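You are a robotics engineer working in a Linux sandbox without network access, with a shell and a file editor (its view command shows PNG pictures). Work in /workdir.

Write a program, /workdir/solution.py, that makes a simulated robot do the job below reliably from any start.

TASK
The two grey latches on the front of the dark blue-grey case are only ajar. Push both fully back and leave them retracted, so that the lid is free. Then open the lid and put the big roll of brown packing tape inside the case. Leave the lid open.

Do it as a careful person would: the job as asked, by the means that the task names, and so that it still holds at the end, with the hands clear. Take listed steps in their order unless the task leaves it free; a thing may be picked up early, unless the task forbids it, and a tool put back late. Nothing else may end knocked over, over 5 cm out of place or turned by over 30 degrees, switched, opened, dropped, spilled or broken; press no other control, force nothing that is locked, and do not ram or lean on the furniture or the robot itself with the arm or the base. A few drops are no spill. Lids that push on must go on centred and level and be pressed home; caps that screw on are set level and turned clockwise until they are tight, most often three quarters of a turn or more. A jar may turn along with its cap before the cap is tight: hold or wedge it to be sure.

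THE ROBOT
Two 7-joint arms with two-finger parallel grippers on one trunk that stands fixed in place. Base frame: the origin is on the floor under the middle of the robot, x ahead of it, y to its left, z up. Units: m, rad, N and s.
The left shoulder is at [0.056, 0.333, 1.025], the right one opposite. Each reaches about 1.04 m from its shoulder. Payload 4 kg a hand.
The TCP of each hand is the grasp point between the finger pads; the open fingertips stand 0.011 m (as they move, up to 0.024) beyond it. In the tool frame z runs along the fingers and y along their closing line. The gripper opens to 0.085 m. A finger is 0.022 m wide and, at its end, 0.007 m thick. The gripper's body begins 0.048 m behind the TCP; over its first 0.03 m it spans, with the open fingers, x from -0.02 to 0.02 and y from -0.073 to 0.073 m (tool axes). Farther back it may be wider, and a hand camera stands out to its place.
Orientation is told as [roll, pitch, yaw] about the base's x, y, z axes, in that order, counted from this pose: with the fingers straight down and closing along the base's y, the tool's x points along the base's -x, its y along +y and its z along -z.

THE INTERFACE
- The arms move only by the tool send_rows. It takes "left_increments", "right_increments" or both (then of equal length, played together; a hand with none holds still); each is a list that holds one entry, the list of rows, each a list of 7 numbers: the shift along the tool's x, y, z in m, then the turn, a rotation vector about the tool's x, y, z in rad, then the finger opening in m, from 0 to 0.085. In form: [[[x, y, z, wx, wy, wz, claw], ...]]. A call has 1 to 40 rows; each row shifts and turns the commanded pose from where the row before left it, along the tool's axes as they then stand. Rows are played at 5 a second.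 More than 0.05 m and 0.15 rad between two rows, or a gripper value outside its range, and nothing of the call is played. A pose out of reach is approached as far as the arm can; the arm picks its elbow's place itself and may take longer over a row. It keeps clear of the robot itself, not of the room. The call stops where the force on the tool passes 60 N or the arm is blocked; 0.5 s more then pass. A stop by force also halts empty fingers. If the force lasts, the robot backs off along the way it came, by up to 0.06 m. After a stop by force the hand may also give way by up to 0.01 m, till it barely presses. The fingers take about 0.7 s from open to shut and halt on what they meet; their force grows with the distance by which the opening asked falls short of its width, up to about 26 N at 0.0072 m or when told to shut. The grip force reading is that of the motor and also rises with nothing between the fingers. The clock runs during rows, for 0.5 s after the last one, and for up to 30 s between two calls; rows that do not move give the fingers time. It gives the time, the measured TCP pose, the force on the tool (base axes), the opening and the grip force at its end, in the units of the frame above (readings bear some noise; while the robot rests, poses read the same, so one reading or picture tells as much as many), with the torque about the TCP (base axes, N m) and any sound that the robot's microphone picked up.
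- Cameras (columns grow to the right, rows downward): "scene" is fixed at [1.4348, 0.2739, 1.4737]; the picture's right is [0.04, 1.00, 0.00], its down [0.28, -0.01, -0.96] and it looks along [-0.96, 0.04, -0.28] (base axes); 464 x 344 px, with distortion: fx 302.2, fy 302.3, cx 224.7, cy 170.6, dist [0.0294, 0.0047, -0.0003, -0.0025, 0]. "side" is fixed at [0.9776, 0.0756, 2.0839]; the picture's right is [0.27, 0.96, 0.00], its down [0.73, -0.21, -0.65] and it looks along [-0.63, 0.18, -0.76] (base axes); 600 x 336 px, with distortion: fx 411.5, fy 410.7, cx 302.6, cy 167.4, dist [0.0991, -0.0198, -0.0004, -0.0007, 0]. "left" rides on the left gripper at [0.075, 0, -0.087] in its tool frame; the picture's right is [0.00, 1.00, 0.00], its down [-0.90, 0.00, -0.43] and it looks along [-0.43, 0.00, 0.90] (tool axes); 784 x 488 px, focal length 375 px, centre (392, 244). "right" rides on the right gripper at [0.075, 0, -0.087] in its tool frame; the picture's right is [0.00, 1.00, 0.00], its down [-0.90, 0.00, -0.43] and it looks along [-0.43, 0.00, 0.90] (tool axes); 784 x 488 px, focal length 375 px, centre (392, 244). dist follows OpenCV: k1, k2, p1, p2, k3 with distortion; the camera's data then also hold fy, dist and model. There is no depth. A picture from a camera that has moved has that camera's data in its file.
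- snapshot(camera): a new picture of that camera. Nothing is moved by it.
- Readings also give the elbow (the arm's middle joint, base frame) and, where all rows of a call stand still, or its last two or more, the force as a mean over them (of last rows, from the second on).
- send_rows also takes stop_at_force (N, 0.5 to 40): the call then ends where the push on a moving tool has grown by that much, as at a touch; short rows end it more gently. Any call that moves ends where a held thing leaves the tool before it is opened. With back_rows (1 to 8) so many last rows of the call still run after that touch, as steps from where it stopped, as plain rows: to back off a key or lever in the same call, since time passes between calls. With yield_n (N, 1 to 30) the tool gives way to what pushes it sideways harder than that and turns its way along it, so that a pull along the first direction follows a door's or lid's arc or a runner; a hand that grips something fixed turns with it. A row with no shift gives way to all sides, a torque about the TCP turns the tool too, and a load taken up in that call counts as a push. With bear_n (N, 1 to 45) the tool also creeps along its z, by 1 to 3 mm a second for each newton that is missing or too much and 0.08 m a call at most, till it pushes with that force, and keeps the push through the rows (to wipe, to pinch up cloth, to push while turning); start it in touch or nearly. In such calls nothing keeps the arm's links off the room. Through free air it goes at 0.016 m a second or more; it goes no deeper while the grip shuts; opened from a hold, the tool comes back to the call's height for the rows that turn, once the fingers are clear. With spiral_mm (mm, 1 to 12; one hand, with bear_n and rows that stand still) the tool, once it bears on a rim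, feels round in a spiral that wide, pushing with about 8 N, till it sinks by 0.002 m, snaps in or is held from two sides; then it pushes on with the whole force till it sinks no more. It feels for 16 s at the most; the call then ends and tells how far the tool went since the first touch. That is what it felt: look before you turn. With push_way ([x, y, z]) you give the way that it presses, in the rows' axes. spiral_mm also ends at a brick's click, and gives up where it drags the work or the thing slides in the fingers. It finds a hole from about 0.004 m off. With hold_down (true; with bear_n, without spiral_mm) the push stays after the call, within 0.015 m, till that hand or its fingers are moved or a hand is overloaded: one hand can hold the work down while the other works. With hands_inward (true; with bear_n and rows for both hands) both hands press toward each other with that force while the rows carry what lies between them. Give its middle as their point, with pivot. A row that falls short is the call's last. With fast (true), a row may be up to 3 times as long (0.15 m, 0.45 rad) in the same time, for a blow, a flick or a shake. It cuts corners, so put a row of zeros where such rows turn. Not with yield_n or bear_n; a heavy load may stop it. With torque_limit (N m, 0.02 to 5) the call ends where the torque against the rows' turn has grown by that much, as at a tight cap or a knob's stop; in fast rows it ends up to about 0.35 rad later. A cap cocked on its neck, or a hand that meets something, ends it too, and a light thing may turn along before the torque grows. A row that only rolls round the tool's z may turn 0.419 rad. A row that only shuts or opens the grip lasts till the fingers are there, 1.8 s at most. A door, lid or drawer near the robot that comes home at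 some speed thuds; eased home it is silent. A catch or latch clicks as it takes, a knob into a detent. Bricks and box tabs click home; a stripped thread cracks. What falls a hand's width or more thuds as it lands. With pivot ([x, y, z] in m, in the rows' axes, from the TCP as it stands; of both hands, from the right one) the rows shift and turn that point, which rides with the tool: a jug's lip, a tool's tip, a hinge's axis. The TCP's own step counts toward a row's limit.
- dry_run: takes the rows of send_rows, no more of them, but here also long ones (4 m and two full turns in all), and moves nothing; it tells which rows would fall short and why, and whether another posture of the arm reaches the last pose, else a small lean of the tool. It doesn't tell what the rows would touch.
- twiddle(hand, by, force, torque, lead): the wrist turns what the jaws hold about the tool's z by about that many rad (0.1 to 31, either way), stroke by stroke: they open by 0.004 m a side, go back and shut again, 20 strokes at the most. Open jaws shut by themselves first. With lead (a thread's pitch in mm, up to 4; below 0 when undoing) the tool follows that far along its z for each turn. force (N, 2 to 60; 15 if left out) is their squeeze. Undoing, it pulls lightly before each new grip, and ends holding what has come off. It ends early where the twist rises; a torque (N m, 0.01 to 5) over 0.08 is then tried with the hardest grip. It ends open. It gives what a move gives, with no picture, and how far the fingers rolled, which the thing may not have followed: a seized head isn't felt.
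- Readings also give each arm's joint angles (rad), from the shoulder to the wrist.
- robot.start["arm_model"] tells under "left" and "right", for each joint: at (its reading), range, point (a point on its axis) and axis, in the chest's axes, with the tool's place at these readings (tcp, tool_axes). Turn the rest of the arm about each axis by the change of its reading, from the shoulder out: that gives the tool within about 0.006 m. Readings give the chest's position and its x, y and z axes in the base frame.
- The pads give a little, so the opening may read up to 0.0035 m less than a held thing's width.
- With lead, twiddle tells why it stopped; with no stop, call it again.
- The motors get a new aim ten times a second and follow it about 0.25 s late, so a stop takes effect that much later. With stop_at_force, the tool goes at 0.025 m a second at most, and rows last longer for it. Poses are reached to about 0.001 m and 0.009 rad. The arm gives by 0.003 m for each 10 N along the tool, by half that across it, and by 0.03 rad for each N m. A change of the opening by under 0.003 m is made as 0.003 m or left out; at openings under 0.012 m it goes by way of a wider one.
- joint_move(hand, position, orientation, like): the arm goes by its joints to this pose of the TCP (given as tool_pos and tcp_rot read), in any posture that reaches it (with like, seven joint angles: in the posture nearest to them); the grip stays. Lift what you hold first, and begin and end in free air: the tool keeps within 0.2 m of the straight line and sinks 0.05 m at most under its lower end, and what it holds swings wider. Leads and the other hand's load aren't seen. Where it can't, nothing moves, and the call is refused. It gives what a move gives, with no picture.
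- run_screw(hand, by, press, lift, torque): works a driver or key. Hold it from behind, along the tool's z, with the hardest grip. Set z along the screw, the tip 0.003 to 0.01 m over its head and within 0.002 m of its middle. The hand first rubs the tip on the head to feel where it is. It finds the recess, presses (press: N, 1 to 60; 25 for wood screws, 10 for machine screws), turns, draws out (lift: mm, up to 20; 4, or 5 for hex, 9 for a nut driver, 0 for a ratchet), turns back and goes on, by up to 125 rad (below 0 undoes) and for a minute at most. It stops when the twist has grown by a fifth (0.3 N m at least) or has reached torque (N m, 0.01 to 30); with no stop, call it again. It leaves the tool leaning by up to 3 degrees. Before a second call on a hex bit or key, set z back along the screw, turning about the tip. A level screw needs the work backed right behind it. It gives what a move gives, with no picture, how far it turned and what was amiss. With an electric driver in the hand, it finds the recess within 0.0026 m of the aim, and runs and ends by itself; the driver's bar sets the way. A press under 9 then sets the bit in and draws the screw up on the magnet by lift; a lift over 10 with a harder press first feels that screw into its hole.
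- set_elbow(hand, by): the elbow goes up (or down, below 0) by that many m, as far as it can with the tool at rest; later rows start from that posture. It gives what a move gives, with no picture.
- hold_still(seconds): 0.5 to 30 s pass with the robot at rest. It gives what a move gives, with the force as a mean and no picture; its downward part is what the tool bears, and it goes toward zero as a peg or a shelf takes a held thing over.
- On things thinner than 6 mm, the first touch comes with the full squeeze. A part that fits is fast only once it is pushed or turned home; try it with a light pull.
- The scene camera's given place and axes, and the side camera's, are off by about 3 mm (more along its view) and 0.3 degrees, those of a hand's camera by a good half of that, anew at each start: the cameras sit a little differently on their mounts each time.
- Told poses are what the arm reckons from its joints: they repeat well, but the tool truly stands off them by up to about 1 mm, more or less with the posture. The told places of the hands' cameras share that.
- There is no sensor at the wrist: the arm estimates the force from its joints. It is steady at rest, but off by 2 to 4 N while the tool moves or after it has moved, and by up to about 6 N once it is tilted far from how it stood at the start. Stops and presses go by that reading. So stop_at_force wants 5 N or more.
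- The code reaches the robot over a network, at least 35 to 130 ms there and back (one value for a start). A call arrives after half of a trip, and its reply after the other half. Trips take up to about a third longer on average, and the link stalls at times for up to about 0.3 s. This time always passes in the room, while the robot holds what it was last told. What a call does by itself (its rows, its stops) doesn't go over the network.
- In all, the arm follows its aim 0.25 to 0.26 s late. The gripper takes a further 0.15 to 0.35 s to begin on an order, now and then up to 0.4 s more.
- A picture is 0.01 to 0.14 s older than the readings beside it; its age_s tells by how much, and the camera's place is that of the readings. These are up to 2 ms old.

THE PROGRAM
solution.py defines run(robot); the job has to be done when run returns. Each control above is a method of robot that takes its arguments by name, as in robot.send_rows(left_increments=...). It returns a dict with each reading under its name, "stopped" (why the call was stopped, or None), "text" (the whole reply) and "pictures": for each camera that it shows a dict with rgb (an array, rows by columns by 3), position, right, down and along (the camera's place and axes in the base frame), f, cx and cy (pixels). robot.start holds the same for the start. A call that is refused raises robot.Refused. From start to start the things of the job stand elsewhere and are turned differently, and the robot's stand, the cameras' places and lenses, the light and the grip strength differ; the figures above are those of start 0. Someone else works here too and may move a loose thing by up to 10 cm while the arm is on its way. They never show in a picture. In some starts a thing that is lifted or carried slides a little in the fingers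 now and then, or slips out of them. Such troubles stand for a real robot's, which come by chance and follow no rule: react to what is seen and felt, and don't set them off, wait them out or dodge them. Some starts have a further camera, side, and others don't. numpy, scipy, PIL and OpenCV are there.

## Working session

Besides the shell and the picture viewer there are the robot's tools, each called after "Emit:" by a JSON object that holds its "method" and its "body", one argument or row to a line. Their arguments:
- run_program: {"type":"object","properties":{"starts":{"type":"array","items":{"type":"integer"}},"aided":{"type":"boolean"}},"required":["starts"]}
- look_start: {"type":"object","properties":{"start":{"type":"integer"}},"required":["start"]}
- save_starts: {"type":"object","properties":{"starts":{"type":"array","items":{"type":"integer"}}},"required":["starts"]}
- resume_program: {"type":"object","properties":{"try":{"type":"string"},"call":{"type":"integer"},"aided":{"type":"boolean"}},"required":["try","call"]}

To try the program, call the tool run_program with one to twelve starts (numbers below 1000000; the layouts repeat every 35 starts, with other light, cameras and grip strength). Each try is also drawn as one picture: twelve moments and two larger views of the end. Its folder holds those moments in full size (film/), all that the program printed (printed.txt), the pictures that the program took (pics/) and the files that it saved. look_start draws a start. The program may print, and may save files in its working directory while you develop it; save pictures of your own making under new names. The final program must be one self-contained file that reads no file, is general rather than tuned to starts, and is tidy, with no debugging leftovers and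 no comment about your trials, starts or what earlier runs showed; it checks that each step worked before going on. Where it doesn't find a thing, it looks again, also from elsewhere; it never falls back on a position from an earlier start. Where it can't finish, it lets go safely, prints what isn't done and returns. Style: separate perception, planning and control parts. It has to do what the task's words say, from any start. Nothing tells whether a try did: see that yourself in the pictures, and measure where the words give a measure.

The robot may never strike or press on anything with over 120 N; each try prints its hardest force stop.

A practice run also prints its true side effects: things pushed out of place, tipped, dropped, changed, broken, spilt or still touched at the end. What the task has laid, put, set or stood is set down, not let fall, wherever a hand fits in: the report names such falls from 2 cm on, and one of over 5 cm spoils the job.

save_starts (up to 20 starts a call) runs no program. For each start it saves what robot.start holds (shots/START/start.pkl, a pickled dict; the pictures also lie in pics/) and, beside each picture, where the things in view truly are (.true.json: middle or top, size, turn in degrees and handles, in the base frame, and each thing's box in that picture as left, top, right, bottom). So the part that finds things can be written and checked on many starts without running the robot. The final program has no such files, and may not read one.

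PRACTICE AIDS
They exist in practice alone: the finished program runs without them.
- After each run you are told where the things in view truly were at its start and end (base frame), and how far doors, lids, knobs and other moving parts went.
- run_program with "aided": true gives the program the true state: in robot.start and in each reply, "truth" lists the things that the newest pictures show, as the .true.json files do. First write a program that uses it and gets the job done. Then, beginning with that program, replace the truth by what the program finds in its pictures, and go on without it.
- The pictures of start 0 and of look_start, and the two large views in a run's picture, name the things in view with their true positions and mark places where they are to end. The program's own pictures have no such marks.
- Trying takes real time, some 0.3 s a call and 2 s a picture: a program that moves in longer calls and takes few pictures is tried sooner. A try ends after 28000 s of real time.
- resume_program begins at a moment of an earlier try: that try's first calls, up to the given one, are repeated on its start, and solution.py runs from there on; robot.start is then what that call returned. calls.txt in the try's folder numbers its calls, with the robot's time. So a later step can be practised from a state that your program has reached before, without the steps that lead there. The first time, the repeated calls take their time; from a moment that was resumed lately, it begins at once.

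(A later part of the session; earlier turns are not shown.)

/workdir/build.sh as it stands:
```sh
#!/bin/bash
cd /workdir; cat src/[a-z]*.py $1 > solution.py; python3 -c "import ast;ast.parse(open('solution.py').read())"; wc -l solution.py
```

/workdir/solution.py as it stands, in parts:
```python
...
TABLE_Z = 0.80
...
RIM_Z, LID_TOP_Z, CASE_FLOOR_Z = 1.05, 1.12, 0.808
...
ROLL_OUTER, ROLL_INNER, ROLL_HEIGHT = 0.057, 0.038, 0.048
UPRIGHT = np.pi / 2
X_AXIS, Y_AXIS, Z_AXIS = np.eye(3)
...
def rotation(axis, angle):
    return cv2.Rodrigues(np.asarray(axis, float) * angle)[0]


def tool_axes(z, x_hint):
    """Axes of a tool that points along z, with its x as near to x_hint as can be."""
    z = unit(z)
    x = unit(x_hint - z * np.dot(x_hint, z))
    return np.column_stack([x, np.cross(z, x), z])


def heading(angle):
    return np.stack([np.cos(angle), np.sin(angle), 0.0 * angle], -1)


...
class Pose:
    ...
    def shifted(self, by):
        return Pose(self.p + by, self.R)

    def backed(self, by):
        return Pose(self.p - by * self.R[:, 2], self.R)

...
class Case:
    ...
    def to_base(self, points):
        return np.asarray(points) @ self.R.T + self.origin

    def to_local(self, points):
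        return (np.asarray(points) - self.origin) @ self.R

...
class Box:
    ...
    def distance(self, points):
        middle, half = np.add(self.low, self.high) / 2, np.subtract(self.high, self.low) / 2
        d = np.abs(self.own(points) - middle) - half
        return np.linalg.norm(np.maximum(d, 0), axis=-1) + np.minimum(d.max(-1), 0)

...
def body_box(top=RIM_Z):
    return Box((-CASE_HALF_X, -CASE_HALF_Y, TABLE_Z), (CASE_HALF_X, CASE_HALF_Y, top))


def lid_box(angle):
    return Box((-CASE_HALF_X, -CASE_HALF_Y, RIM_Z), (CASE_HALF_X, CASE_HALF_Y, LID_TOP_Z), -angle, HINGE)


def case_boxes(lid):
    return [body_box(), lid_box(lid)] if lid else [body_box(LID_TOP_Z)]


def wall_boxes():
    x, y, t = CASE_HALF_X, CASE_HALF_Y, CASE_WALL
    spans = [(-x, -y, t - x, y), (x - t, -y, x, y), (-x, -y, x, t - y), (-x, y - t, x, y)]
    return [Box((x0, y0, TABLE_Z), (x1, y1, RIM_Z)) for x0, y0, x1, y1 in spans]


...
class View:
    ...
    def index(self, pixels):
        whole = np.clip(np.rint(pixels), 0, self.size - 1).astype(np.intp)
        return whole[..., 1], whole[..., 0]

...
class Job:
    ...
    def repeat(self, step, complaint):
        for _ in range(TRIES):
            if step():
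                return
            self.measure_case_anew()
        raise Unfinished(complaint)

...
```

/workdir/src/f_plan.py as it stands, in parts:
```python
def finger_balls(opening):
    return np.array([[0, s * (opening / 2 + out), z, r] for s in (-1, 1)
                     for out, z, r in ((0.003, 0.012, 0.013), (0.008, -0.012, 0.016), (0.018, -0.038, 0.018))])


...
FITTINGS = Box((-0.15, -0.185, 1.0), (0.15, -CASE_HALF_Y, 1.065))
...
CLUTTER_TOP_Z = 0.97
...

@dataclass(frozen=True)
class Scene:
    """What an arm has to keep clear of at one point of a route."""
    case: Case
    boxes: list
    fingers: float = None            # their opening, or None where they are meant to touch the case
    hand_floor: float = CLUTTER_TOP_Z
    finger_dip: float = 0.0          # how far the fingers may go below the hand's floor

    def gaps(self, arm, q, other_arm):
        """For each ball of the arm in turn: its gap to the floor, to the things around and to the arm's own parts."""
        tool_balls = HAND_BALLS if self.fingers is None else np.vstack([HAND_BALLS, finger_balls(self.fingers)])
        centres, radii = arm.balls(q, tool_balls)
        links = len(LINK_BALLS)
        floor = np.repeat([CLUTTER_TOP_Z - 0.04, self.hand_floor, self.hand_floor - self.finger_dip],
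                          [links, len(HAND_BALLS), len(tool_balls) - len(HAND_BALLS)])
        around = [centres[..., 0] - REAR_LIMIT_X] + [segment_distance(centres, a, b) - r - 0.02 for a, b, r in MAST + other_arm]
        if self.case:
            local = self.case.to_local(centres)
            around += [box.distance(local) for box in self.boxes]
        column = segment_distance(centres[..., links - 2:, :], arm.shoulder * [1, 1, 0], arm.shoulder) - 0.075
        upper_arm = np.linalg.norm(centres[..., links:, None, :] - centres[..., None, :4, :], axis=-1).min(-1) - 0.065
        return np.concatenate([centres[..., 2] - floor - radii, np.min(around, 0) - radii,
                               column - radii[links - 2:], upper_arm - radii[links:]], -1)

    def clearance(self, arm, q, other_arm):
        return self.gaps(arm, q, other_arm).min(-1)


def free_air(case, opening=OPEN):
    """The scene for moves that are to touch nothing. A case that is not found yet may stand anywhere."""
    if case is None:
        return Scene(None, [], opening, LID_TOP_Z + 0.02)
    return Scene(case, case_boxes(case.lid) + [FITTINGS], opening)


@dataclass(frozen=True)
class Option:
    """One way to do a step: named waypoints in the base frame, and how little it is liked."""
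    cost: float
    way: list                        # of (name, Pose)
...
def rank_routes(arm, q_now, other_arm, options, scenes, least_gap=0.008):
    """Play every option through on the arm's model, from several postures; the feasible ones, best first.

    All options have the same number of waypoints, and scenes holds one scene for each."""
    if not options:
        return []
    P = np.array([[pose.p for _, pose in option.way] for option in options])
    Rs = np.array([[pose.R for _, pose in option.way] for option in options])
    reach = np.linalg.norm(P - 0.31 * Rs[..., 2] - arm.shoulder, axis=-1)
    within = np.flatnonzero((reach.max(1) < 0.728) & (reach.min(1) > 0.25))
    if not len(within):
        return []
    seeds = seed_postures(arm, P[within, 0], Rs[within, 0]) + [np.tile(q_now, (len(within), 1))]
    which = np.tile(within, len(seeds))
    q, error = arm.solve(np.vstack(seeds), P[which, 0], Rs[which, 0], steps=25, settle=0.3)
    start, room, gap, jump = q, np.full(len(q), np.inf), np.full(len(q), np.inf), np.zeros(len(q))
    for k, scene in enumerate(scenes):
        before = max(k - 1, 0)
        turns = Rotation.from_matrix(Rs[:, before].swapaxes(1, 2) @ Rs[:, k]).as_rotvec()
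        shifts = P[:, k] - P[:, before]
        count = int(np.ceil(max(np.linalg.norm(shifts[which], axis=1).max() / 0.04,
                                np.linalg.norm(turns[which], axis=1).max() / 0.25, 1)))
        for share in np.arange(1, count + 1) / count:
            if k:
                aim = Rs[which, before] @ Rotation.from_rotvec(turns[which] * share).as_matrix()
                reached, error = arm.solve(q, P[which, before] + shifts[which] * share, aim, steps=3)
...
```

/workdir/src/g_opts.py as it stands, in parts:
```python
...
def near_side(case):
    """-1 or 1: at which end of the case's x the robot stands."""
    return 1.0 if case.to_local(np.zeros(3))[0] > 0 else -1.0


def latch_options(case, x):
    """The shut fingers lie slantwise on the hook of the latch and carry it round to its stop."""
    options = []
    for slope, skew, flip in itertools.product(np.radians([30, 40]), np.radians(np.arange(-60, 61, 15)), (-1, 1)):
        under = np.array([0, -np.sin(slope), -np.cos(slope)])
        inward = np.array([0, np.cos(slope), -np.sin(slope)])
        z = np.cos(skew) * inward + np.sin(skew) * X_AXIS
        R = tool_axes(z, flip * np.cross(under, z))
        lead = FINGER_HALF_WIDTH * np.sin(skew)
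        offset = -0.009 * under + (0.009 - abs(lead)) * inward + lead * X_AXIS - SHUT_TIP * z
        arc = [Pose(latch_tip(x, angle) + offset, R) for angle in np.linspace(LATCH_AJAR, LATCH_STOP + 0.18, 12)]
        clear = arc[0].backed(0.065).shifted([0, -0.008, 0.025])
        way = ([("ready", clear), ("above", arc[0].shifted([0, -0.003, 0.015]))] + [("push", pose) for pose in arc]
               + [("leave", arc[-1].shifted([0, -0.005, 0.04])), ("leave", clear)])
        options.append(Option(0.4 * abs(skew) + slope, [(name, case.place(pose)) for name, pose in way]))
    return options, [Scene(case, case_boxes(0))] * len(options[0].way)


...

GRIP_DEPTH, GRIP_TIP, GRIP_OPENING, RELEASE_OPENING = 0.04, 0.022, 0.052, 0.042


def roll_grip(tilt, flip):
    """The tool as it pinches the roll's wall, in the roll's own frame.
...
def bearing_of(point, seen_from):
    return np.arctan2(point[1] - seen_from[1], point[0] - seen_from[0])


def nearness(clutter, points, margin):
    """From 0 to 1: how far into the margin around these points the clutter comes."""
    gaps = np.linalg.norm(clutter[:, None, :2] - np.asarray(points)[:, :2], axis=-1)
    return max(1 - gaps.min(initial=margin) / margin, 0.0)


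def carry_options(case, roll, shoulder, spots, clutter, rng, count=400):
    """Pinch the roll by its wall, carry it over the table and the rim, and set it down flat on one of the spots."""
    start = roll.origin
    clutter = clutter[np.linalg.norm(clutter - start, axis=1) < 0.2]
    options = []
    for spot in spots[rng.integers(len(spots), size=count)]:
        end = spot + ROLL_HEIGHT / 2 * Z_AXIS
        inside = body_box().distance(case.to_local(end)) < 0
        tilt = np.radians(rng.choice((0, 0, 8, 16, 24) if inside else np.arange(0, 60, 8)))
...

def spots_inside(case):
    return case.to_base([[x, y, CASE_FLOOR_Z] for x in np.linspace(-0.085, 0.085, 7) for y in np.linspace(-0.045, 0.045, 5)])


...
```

```bash
cd /workdir && grep -H -B1 "held thing" runs/0*/printed.txt | cut -c1-230 | sed 's/printed.txt//' ; echo; for s in 27 62 68; do cat runs/030_start$s/printed.txt | cut -c1-220; echo; done; cat dev_sag.py
```

```text
runs/012_start14/-w 0.0209
runs/012_start14/:  ('carry', 'over') False err [0. 0. 0.] F [ 1. -1. -2.] stopped in row 12 (right hand): the held thing left the tool ['heard: thud']
--
runs/012_start21/-w 0.0208
runs/012_start21/:  ('carry', 'over') False err [0. 0. 0.] F [0. 0. 0.] stopped in row 9 (right hand): the held thing left the tool; ['heard: thud']
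--
runs/012_start28/-w 0.0198
runs/012_start28/:  ('carry', 'over') False err [0. 0. 0.] F [ 0. -0.  0.] stopped in row 10 (right hand): the held thing left the tool []
--
runs/015_start14/-held [ 0.036  0.026 -0.011] 15 1.1231
runs/015_start14/:  ('lower',) False err [0. 0. 0.] F [ 2. -1.  0.] stopped in row 3 (right hand): the held thing left the tool; ['heard: thud']
--
runs/019_start49/-t111 880 r 0.42 0.26 pick True w 0.0205
runs/019_start49/: ev 0.75 lid 105  t140 to lower False place 7.5 err [0. 0. 0.] F [-0.2, -0.5, -1.7] w 0.000 stopped in row 8 (right hand): the held thing left ['heard: thud']
--
runs/020_start52/-t89 225 r 0.95 0.73 pick True w 0.0209
runs/020_start52/: ev 0.81 lid 105  t121 to lower False place 6.5 err [0. 0. 0.] F [0.8, -0.9, -2.1] w 0.000 stopped in row 4 (right hand): the held thing left ['heard: thud']
--
runs/020_start55/-t96 514 r 0.83 0.64 pick True w 0.0208
runs/020_start55/:  t125 to over False place 4.5 err [0. 0. 0.] F [-0.3, -3.5, -1.7] w 0.000 stopped in row 12 (right hand): the held thing lef ['heard: thud']
--
runs/020_start58/-t100 712 l 0.98 0.64 pick True w 0.0196
runs/020_start58/:  t137 to over False place 5.5 err [0. 0. 0.] F [0.4, 1.4, 0.0] w 0.000 stopped in row 30 (left hand): the held thing left ['heard: thud']
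--
runs/022_start27/-t151 0 [] t151 106 r 2.03 1.92 pick True w 0.0231
runs/022_start27/: ev 0.78 lid 105  t185 to lower False place 7.5 err [0. 0. 0.] F [-0.4, -2.0, 2.9] w 0.000 stopped in row 5 (right hand): the held thing left []
--
runs/022_start27/-t189 13 r 2.95 1.33 pick True w 0.0218
runs/022_start27/:  t211 to over False place 4.5 err [0. 0. 0.] F [0.4, -1.0, 0.2] w 0.000 stopped in row 6 (right hand): the held thing left ['heard: thud']
--
runs/022_start27/-t217 13 r 2.01 1.15 pick True w 0.0207
runs/022_start27/:  t240 to over False place 5.5 err [0. 0. 0.] F [0.7, -0.5, -0.6] w 0.000 stopped in row 25 (right hand): the held thing lef ['heard: thud, thud']
--
runs/022_start3/-t184 436 r 1.16 0.89 pick True w 0.0192
runs/022_start3/:  t216 to over False place 5.5 err [0. 0. 0.] F [-1.0, 2.4, 0.4] w 0.000 stopped in row 29 (right hand): the held thing lef ['heard: thud']
--
runs/023_start28/-t183 118 r 2.02 1.70 pick True w 0.0209
runs/023_start28/:  t214 to over False place 5.5 err [0. 0. 0.] F [-0.5, 0.4, 1.1] w 0.000 stopped in row 13 (right hand): the held thing lef ['heard: thud']
--
runs/023_start30/-t117 528 r 1.40 1.31 pick True w 0.0226
runs/023_start30/:  t137 to lower False place 5.5 err [0. 0. 0.] F [-1.5, -3.1, 0.8] w 0.000 stopped in row 16 (right hand): the held thing lef ['heard: thud']
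--
runs/024_start62/-t121 42 r 2.23 1.13 pick True w 0.0199
runs/024_start62/:  t144 to over False place 6.5 err [0. 0. 0.] F [-0.4, -2.6, -1.1] w 0.000 stopped in row 29 (right hand): the held thing lef ['heard: thud']
--
runs/024_start68/-t98 35 l 2.66 1.43 pick True w 0.0220
runs/024_start68/:  t122 to over False place 6.5 err [0. 0. 0.] F [1.8, -0.5, 0.1] w 0.000 stopped in row 24 (left hand): the held thing left ['heard: thud']
--
runs/024_start68/-t193 1 l 4.33 1.57 pick True w 0.0220
runs/024_start68/:  t234 to over False place 6.5 err [0. 0. 0.] F [2.1, 0.4, 1.9] w 0.000 stopped in row 13 (left hand): the held thing left ['heard: thud']
--
runs/024_start68/-t287 7 l 1.89 1.36 pick True w 0.0212
runs/024_start68/:  t322 to over False place 6.5 err [0. 0. 0.] F [1.4, 0.0, 0.9] w 0.000 stopped in row 24 (left hand): the held thing left ['heard: thud, thud']

t0 339 r 0.25 0.04    L-0.13 20: 0.74 (0.47)measure True (0.7244 0.1127 -0.06 lid 0)
t15 121 r 0.78 0.52  ev 0.63 lid 0   L-0.13 25: 0.75 (0.22)   L-0.13 80: 0.75 (0.28)latch True (0.7239 0.1127 -0.09 lid 0)
t35 35 r 0.90 0.73  ev 0.68 lid 0   L+0.13 25: 0.99 (0.86)   L+0.13 75: 0.92 (0.46)latch True (0.7236 0.1129 -0.08 lid 0)
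t49 857 l 0.81 0.04  ev 0.45 lid 0 ev 0.79 lid 105roll (array([ 0.727, -0.393,  0.824]), -1, 0)
t99 47 r 2.22 1.36 pick True w 0.0218
  grip tilt 16
    before nominal [-0.01  -0.27   1.135] lean 30 true-nom [-0. -0. -0.] (30, [1.081, 1.19]) w 0.0218
    over nominal [-0.028 -0.023  1.136] lean 31 true-nom [ 0. -0.  0.] (31, [1.079, 1.194]) w 0.0218
 ev 0.79 lid 105  t135 to lower True place 9 err [0. 0. 4.] F [0.0, -0.4, -1.8] w 0.022  []
 set -0 roll None
t145 363 r 0.25 0.07  ev 0.80 lid 105   L-0.13 80: 0.93 (0.70)   L+0.13 80: 0.57 (0.24)Done: both latches are retracted, the lid is open and the roll is in the case.
cpu 24

t0 328 r 0.25 0.04    L-0.13 25: 0.82 (0.42)measure True (0.7255 0.1136 0.15 lid 0)
t16 121 r 0.77 0.52  ev 0.67 lid 0   L-0.13 25: 0.73 (0.29)   L-0.13 75: 0.77 (0.36)latch True (0.7251 0.1131 0.08 lid 0)
t35 36 r 0.90 0.73  ev 0.68 lid 0   L+0.13 25: 1.04 (0.76)   L+0.13 80: 0.94 (0.61)latch True (0.7247 0.1129 0.06 lid 0)
t48 861 l 0.84 0.04  ev 0.55 lid 0 ev 0.80 lid 105roll (array([ 0.728, -0.395,  0.824]), 0, 0)
t91 47 r 2.25 1.36   REFUSED it found no way there; nothing moved
  HOP left failed want [-0.474 -0.084  1.169  1.315  0.081  1.859 -1.477] have [ 1.136 -0.318  0.965  1.285  0.141  1.244 -0.187] None
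pick False w 0.0517
roll (array([ 0.717, -0.305,  0.824]), -5, 0)
t114 15 r 2.81 0.91 pick True w 0.0212
  grip tilt 8
    before nominal [-0.018 -0.268  1.119] lean 15 true-nom [ 0. -0. -1.] (15, [1.077, 1.16]) w 0.0212
    over nominal [-0.03  -0.043  1.117] lean 15 true-nom [-0. -1.  1.] (15, [1.075, 1.161]) w 0.0212
 ev 0.78 lid 105 set 4 roll None
t149 387 r 0.28 0.13  ev 0.83 lid 105   L-0.13 75: 0.93 (0.70)   L+0.13 75: 0.65 (0.10)Done: both latches are retracted, the lid is open and the roll is in the case.
cpu 24

t0 395 r 0.31 0.06    L-0.13 25: 0.97 (0.70)measure True (0.7247 0.2905 0.02 lid 0)
t17 121 r 0.79 0.52  ev 0.68 lid 0   L-0.13 25: 0.71 (0.23)   L-0.13 75: 0.72 (0.24)latch True (0.7253 0.2908 0.11 lid 0)
t38 36 r 1.30 0.84  ev 0.67 lid 0   L+0.13 25: 0.67 (0.33)   L+0.13 80: 0.76 (0.34)latch True (0.7251 0.2908 0.08 lid 0)
t54 822 l 0.82 0.04  ev 0.53 lid 0 ev 0.80 lid 105roll (array([ 0.646, -0.264,  0.824]), 1, 0)
t97 33 l 2.73 1.43 pick True w 0.0220
  grip tilt 24
    before nominal [-0.008 -0.268  1.119] lean 15 true-nom [-0.  0. -1.] (15, [1.075, 1.162]) w 0.0220
  t124 to over True place 7 err [ 3. -0. -1.] F [1.2, -1.0, -2.2] w 0.022  []
    over nominal [ 0.06  -0.021  1.119] lean 15 true-nom [-0.  0. -1.] (15, [1.074, 1.162]) w 0.0220
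 ev 0.74 lid 105 set 0 roll None
t137 436 r 0.23 0.07  ev 0.79 lid 105   L-0.13 80: 0.95 (0.77)   L+0.13 80: 0.60 (0.16)Done: both latches are retracted, the lid is open and the roll is in the case.
cpu 19


# ---- dev: how the roll really hangs during the carry (aided)
def _truth(job):
    r = job.body.robot.snapshot(camera='scene'); r2 = job.body.robot.snapshot(camera='side')
    for t in list(r['truth']) + list(r2['truth']):
        if t['name'] == 'packing tape roll': return t
_to0 = Trip.to
_G = {}
def _to2(s, name, **k):
    job = _G['job']
    if name == 'lift' and s.place == 3:
        t = _truth(job); p = s.body.pose(s.hand)
        _G['off'] = (np.array(t['centre']) - p.p) @ p.R if t else None; _G['up'] = Z_AXIS @ p.R
        print('  grip tilt %.0f' % np.degrees(np.arccos(-p.R[2, 2])))
    def show(tag):
        p = s.body.pose(s.hand); t = _truth(job)
        if _G.get('off') is None: return
        nom = p.p + p.R @ _G['off']
        print('   ', tag, 'nominal', job.case.to_local(nom), 'lean %.0f' % np.degrees(np.arccos(min(1, (p.R @ _G['up'])[2]))), 'true-nom', t and (1e3 * (np.array(t['centre']) - nom)).round(0), t and (t.get('tilt'), t.get('foot_top_z')), 'w %.4f' % s.body.width(s.hand))
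    if name == 'over' and s.place == 4:
        ok = _to0(s, 'carry', **k); show('before' if ok else 'STOP')
        if not ok: return False
        ok = _to0(s, 'over', **k); show('over' if ok else 'STOP')
        return ok
    return _to0(s, name, **k)
Trip.to = _to2
_do = Job.find_case
def _fc(job): _G['job'] = job; _do(job)
Job.find_case = _fc
```

```bash
cd /workdir && cp -r src src_bak2 && python3 - <<'E'
import re
p='src/g_opts.py'; s=open(p).read()
a=s.index('def carry_options('); b=s.index('def spots_inside(')
new='''@dataclass(frozen=True)
class Hold:
    """How a hand has the roll and turns it on the way."""
    grip: Pose                       # the tool in the roll's frame
    first: np.ndarray                # the axes of that frame at the pick-up
    spin: np.ndarray                 # the turn from there to the set-down, as a rotation vector
    shoulder: np.ndarray

    def at(self, middle, turned=0.0, lean=0.0):
        """The tool with the roll's middle at this point, after this share of the turn, leaned to spare the arm's reach."""
        R = rotation(heading(bearing_of(middle, self.shoulder) - np.pi / 2), lean) @ rotation(self.spin, turned) @ self.first
        return Pose(middle + R @ self.grip.p, R @ self.grip.R)


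def draw_hold(roll, end, tilt, shoulder, rng):
    """A hold at this tilt, somewhere round the roll's wall, that leaves the roll flat at the end."""
    aside, turn = rng.normal(0, (0.5 if tilt else 2.0, 0.4)) * rng.choice((1, 1, 3))
    grip = roll_grip(tilt, rng.choice((-1, 1), 2))
    face = roll.axis * (rng.choice((-1, 1)) if roll.tilt == UPRIGHT else 1)
    first = tool_axes(face, heading(bearing_of(roll.origin, shoulder) + aside) - 1.5 * Z_AXIS)
    last = rotation(Z_AXIS, bearing_of(end, shoulder) + aside + turn)
    return Hold(grip, first, Rotation.from_matrix(last @ first.T).as_rotvec(), shoulder)


def carry_way(case, roll, end, inside, hold, lean):
    """The waypoints that take the roll out to the front of the case, up over the rim if it goes inside, and down."""
    start, grasp = roll.origin, hold.at(roll.origin)
    ready = grasp.backed(0.13)
    aloft = ready.shifted(max(CLUTTER_TOP_Z + 0.04 - ready.p[2], 0.0) * Z_AXIS)
    top = RIM_Z + 0.03 + ROLL_HEIGHT / 2 + ROLL_OUTER * np.sin(lean) if inside else start[2] + 0.1
    x, y, _ = case.to_local(start)
    out = case.to_base([x, min(y, FRONT_LANE_Y), start[2] + 0.06])
    before = case.to_base([(x + case.to_local(end)[0]) / 2, FRONT_LANE_Y, top]) if inside else out
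    levelled = float(roll.tilt > 0)
    descent = (("over", top, 1), ("lower", (top + end[2]) / 2 + 0.01, 0.3), ("lower", end[2] + 0.04, 0), ("set", end[2] - 0.012, 0))
    return ([("aloft", aloft), ("ready", ready), ("near", grasp.backed(0.05)), ("grasp", grasp),
             ("lift", hold.at(start + 0.025 * Z_AXIS)), ("carry", hold.at(out, levelled)),
             ("carry", hold.at(before, max(levelled, 0.5 * inside), lean))]
            + [(name, hold.at(np.array([*end[:2], z]), 1, share * lean)) for name, z, share in descent])


def carry_options(case, roll, shoulder, spots, clutter, rng, count=400):
    """Pinch the roll by its wall, carry it over the table and the rim, and set it down flat on one of the spots."""
    clutter = clutter[np.linalg.norm(clutter - roll.origin, axis=1) < 0.2]
    options = []
    for spot in spots[rng.integers(len(spots), size=count)]:
        end = spot + ROLL_HEIGHT / 2 * Z_AXIS
        inside = body_box().distance(case.to_local(end)) < 0
        tilt = np.radians(rng.choice((0, 0, 8, 16, 24) if inside else np.arange(0, 60, 8)))
        lean = np.radians(rng.choice((0, 15, 30))) * inside
        hold = draw_hold(roll, end, tilt, shoulder, rng)
        grasp = hold.at(roll.origin)
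        fingers = grasp.p + finger_balls(GRIP_OPENING)[:, :3] @ grasp.R.T
        if fingers[:, 2].min() < TABLE_Z + 0.01:
            continue
        slant = np.arccos(max(-grasp.R[2, 2], 0.0) - 1e-9)
        camera_beyond = grasp.R[:, 0] @ case.R[:, 0] * -near_side(case)
        cost = (tilt + slant + 0.8 * lean + 0.1 * np.linalg.norm(hold.spin) + 0.25 * max(camera_beyond, 0)
                + 1.5 * np.linalg.norm(case.to_local(end)[:2]) * inside
                + 4.0 * nearness(clutter, fingers[fingers[:, 2] < TABLE_Z + 0.045], 0.035))
        options.append(Option(cost, carry_way(case, roll, end, inside, hold, lean)))
    boxes = wall_boxes() + [lid_box(case.lid), FITTINGS]
    return options, itertools.repeat(Scene(case, boxes, GRIP_OPENING, TABLE_Z, finger_dip=0.04))


'''
s=s[:a]+new+s[b:]
s=s.replace("GRIP_DEPTH, GRIP_TIP, GRIP_OPENING, RELEASE_OPENING = 0.04, 0.022, 0.052, 0.042\n","GRIP_DEPTH, GRIP_TIP, GRIP_OPENING, RELEASE_OPENING = 0.04, 0.022, 0.052, 0.042\nFRONT_LANE_Y = -0.27\n")
s=s.replace("return options, [Scene(case, case_boxes(0))] * len(options[0].way)","return options, itertools.repeat(Scene(case, case_boxes(0)))")
open(p,'w').write(s)
p='src/f_plan.py'; s=open(p).read()
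s=s.replace("and scenes holds one scene for each.","and scenes gives one scene for each.")
s=s.replace("    for k, scene in enumerate(scenes):\n","    for k, scene in zip(range(P.shape[1]), scenes):\n")
open(p,'w').write(s)
E
./build.sh dev_trace.py
python3 - <<'E'
import ast,re,collections
src=open('/workdir/solution.py').read().split('# ---- development tracing')[0]
t=ast.parse(src)
names=[]
for n in ast.walk(t):
    if isinstance(n,(ast.FunctionDef,ast.ClassDef)): names.append(n.name)
for n in t.body:
    if isinstance(n,ast.Assign):
        for x in ast.walk(n.targets[0]):
            if isinstance(x,ast.Name): names.append(x.id)
for n in set(names):
    c=len(re.findall(r'\b'+n+r'\b',src))
    if c<2: print('unused',n)
print(max(len(l) for l in src.split('\n')), sum(len(l)>125 for l in src.split('\n')))
# unused locals
for f in ast.walk(t):
    if isinstance(f,ast.FunctionDef):
        st={x.id for x in ast.walk(f) if isinstance(x,ast.Name) and isinstance(x.ctx,ast.Store)}|{a.arg for a in f.args.args}
        ld={x.id for x in ast.walk(f) if isinstance(x,ast.Name) and isinstance(x.ctx,ast.Load)}
        u=st-ld-{'_','self'}
        if u: print(f.name,u)
E
```

```text
1576 solution.py
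133 10
```

Emit:
{"method": "run_program", "body": {
  "starts": [64,68,62]
}}

```text
start 64: the program ran to its end; ended at 169 s after 88 calls; force stops 0; side effects: none; picture: runs/031_start64/film.png
truly, at the start (base frame, m): left transit case latch middle [0.495, 0.232, 1.035], turned to 25.0 degrees (shut 0.0, open 80.0); right transit case latch middle [0.755, 0.232, 1.035], turned to 25.0 degrees (shut 0.0, open 80.0); transit case lid middle [0.625, 0.384, 1.102], turned to -0.0 degrees (shut 0.0, open 105.0); packing tape roll middle [0.573, -0.159, 0.824], turned 151.0 degrees; transit case middle [0.625, 0.377, 0.925], turned 0.0 degrees
truly, at the end (base frame, m): left transit case latch middle [0.495, 0.228, 1.016], turned to 80.0 degrees (shut 0.0, open 80.0); right transit case latch middle [0.755, 0.229, 1.016], turned to 80.0 degrees (shut 0.0, open 80.0); transit case lid middle [0.624, 0.606, 1.168], turned to 105.0 degrees (shut 0.0, open 105.0); packing tape roll middle [0.653, 0.366, 0.832], turned -169.0 degrees; transit case middle [0.625, 0.378, 0.925], turned 0.0 degrees
truly, parts that move: left transit case latch turns from 0 (shut) to 80 (open) degrees: 25 at the start, 25 to 80 on the way, 80 at the end; right transit case latch turns from 0 (shut) to 80 (open) degrees: 25 at the start, 25 to 80 on the way, 80 at the end; transit case lid turns from 0 (shut) to 105 (open) degrees: -0 at the start, -0 to 105 on the way, 105 at the end
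t0 450 r 0.30 0.18    L-0.13 25: 0.98 (0.62)measure True (0.6258 0.3829 -0.14 lid 0)
t15 138 r 0.76 0.52  ev 0.78 lid 0   L-0.13 25: 0.78 (0.30)   L-0.13 75: 0.71 (0.22)latch True (0.6256 0.3854 -0.12 lid 0)
t34 77 r 0.89 0.73  ev 0.77 lid 0   L+0.13 25: 0.98 (0.86)   L+0.13 75: 0.90 (0.44)latch True (0.6254 0.3854 -0.14 lid 0)
t46 753 l 1.20 0.26  ev 0.75 lid 0 ev 0.82 lid 105roll (array([ 0.572, -0.16 ,  0.824]), 0, 0)
t88 390 l 1.08 0.87 pick False w 0.0524
roll (array([ 0.622, -0.222,  0.824]), 0, 0)
t105 151 l 1.19 0.96 pick True w 0.0220
 ev 0.83 lid 105 set 1 roll None
t141 463 r 0.23 0.07  ev 0.85 lid 105   L-0.13 75: 0.90 (0.61)   L+0.13 80: 0.64 (0.16)Done: both latches are retracted, the lid is open and the roll is in the case.
cpu 26

start 68: the program ran to its end; ended at 158 s after 76 calls; force stops 0; side effects: none; picture: runs/031_start68/film.png
truly, at the start (base frame, m): left transit case latch middle [0.595, 0.137, 1.035], turned to 25.0 degrees (shut 0.0, open 80.0); right transit case latch middle [0.855, 0.137, 1.035], turned to 25.0 degrees (shut 0.0, open 80.0); transit case lid middle [0.725, 0.289, 1.102], turned to -0.0 degrees (shut 0.0, open 105.0); packing tape roll middle [0.649, -0.265, 0.824], turned 62.0 degrees; transit case middle [0.725, 0.282, 0.925], turned 0.0 degrees
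truly, at the end (base frame, m): left transit case latch middle [0.595, 0.134, 1.016], turned to 80.0 degrees (shut 0.0, open 80.0); right transit case latch middle [0.855, 0.134, 1.016], turned to 80.0 degrees (shut 0.0, open 80.0); transit case lid middle [0.724, 0.511, 1.168], turned to 105.0 degrees (shut 0.0, open 105.0); packing tape roll middle [0.78, 0.27, 0.832], turned 116.0 degrees; transit case middle [0.725, 0.283, 0.925], turned 0.0 degrees
truly, parts that move: left transit case latch turns from 0 (shut) to 80 (open) degrees: 25 at the start, 25 to 80 on the way, 80 at the end; right transit case latch turns from 0 (shut) to 80 (open) degrees: 25 at the start, 25 to 80 on the way, 80 at the end; transit case lid turns from 0 (shut) to 105 (open) degrees: -0 at the start, -0 to 105 on the way, 105 at the end
t0 395 r 0.31 0.06    L-0.13 25: 0.97 (0.71)measure True (0.7243 0.2904 0.07 lid 0)
t18 121 r 0.80 0.52  ev 0.68 lid 0   L-0.13 25: 0.76 (0.30)   L-0.13 75: 0.71 (0.30)latch True (0.7255 0.2906 0.14 lid 0)
t38 36 r 1.30 0.84  ev 0.67 lid 0   L+0.13 25: 0.75 (0.35)   L+0.13 80: 0.71 (0.36)latch True (0.7255 0.2905 0.09 lid 0)
t53 817 l 0.82 0.04  ev 0.52 lid 0 ev 0.80 lid 105roll (array([ 0.646, -0.264,  0.824]), 1, 0)
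t97 33 l 2.73 1.43 pick True w 0.0220
 ev 0.75 lid 105 set 1 roll None
t136 434 r 0.23 0.07  ev 0.80 lid 105   L-0.13 80: 0.98 (0.75)   L+0.13 80: 0.60 (0.20)Done: both latches are retracted, the lid is open and the roll is in the case.
cpu 21

start 62: the program ran to its end; ended at 160 s after 76 calls; force stops 0; side effects: none; picture: runs/031_start62/film.png
truly, at the start (base frame, m): left transit case latch middle [0.595, -0.04, 1.035], turned to 25.0 degrees (shut 0.0, open 80.0); right transit case latch middle [0.855, -0.04, 1.035], turned to 25.0 degrees (shut 0.0, open 80.0); transit case lid middle [0.725, 0.112, 1.102], turned to -0.0 degrees (shut 0.0, open 105.0); packing tape roll middle [0.729, -0.396, 0.824], turned 178.0 degrees; transit case middle [0.725, 0.105, 0.925], turned 0.0 degrees
truly, at the end (base frame, m): left transit case latch middle [0.595, -0.043, 1.016], turned to 80.0 degrees (shut 0.0, open 80.0); right transit case latch middle [0.855, -0.043, 1.016], turned to 80.0 degrees (shut 0.0, open 80.0); transit case lid middle [0.725, 0.334, 1.168], turned to 105.0 degrees (shut 0.0, open 105.0); packing tape roll middle [0.695, 0.092, 0.832], turned -128.0 degrees; transit case middle [0.725, 0.106, 0.925], turned 0.0 degrees
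truly, parts that move: left transit case latch turns from 0 (shut) to 80 (open) degrees: 25 at the start, 25 to 80 on the way, 80 at the end; right transit case latch turns from 0 (shut) to 80 (open) degrees: 25 at the start, 25 to 80 on the way, 80 at the end; transit case lid turns from 0 (shut) to 105 (open) degrees: -0 at the start, -0 to 105 on the way, 105 at the end
t0 328 r 0.25 0.04    L-0.13 25: 0.82 (0.42)measure True (0.7255 0.1136 0.15 lid 0)
t16 121 r 0.77 0.52  ev 0.68 lid 0   L-0.13 25: 0.78 (0.24)   L-0.13 75: 0.71 (0.37)latch True (0.7250 0.1131 0.08 lid 0)
t36 36 r 0.90 0.73  ev 0.68 lid 0   L+0.13 25: 1.00 (0.82)   L+0.13 80: 0.90 (0.52)latch True (0.7247 0.1128 0.05 lid 0)
t48 860 l 0.84 0.04  ev 0.50 lid 0  t97 to swing True place 21 err [ 4. -2. -1.] F [-0.2, -0.5, -1.7] w 0.085  []
 ev 0.80 lid 105roll (array([ 0.728, -0.395,  0.824]), 0, 0)
t99 47 r 2.25 1.36 pick True w 0.0216
 ev 0.79 lid 105 set 1 roll None
t144 358 r 0.25 0.07  ev 0.83 lid 105   L-0.13 80: 0.88 (0.73)   L+0.13 80: 0.65 (0.14)Done: both latches are retracted, the lid is open and the roll is in the case.
cpu 27
```

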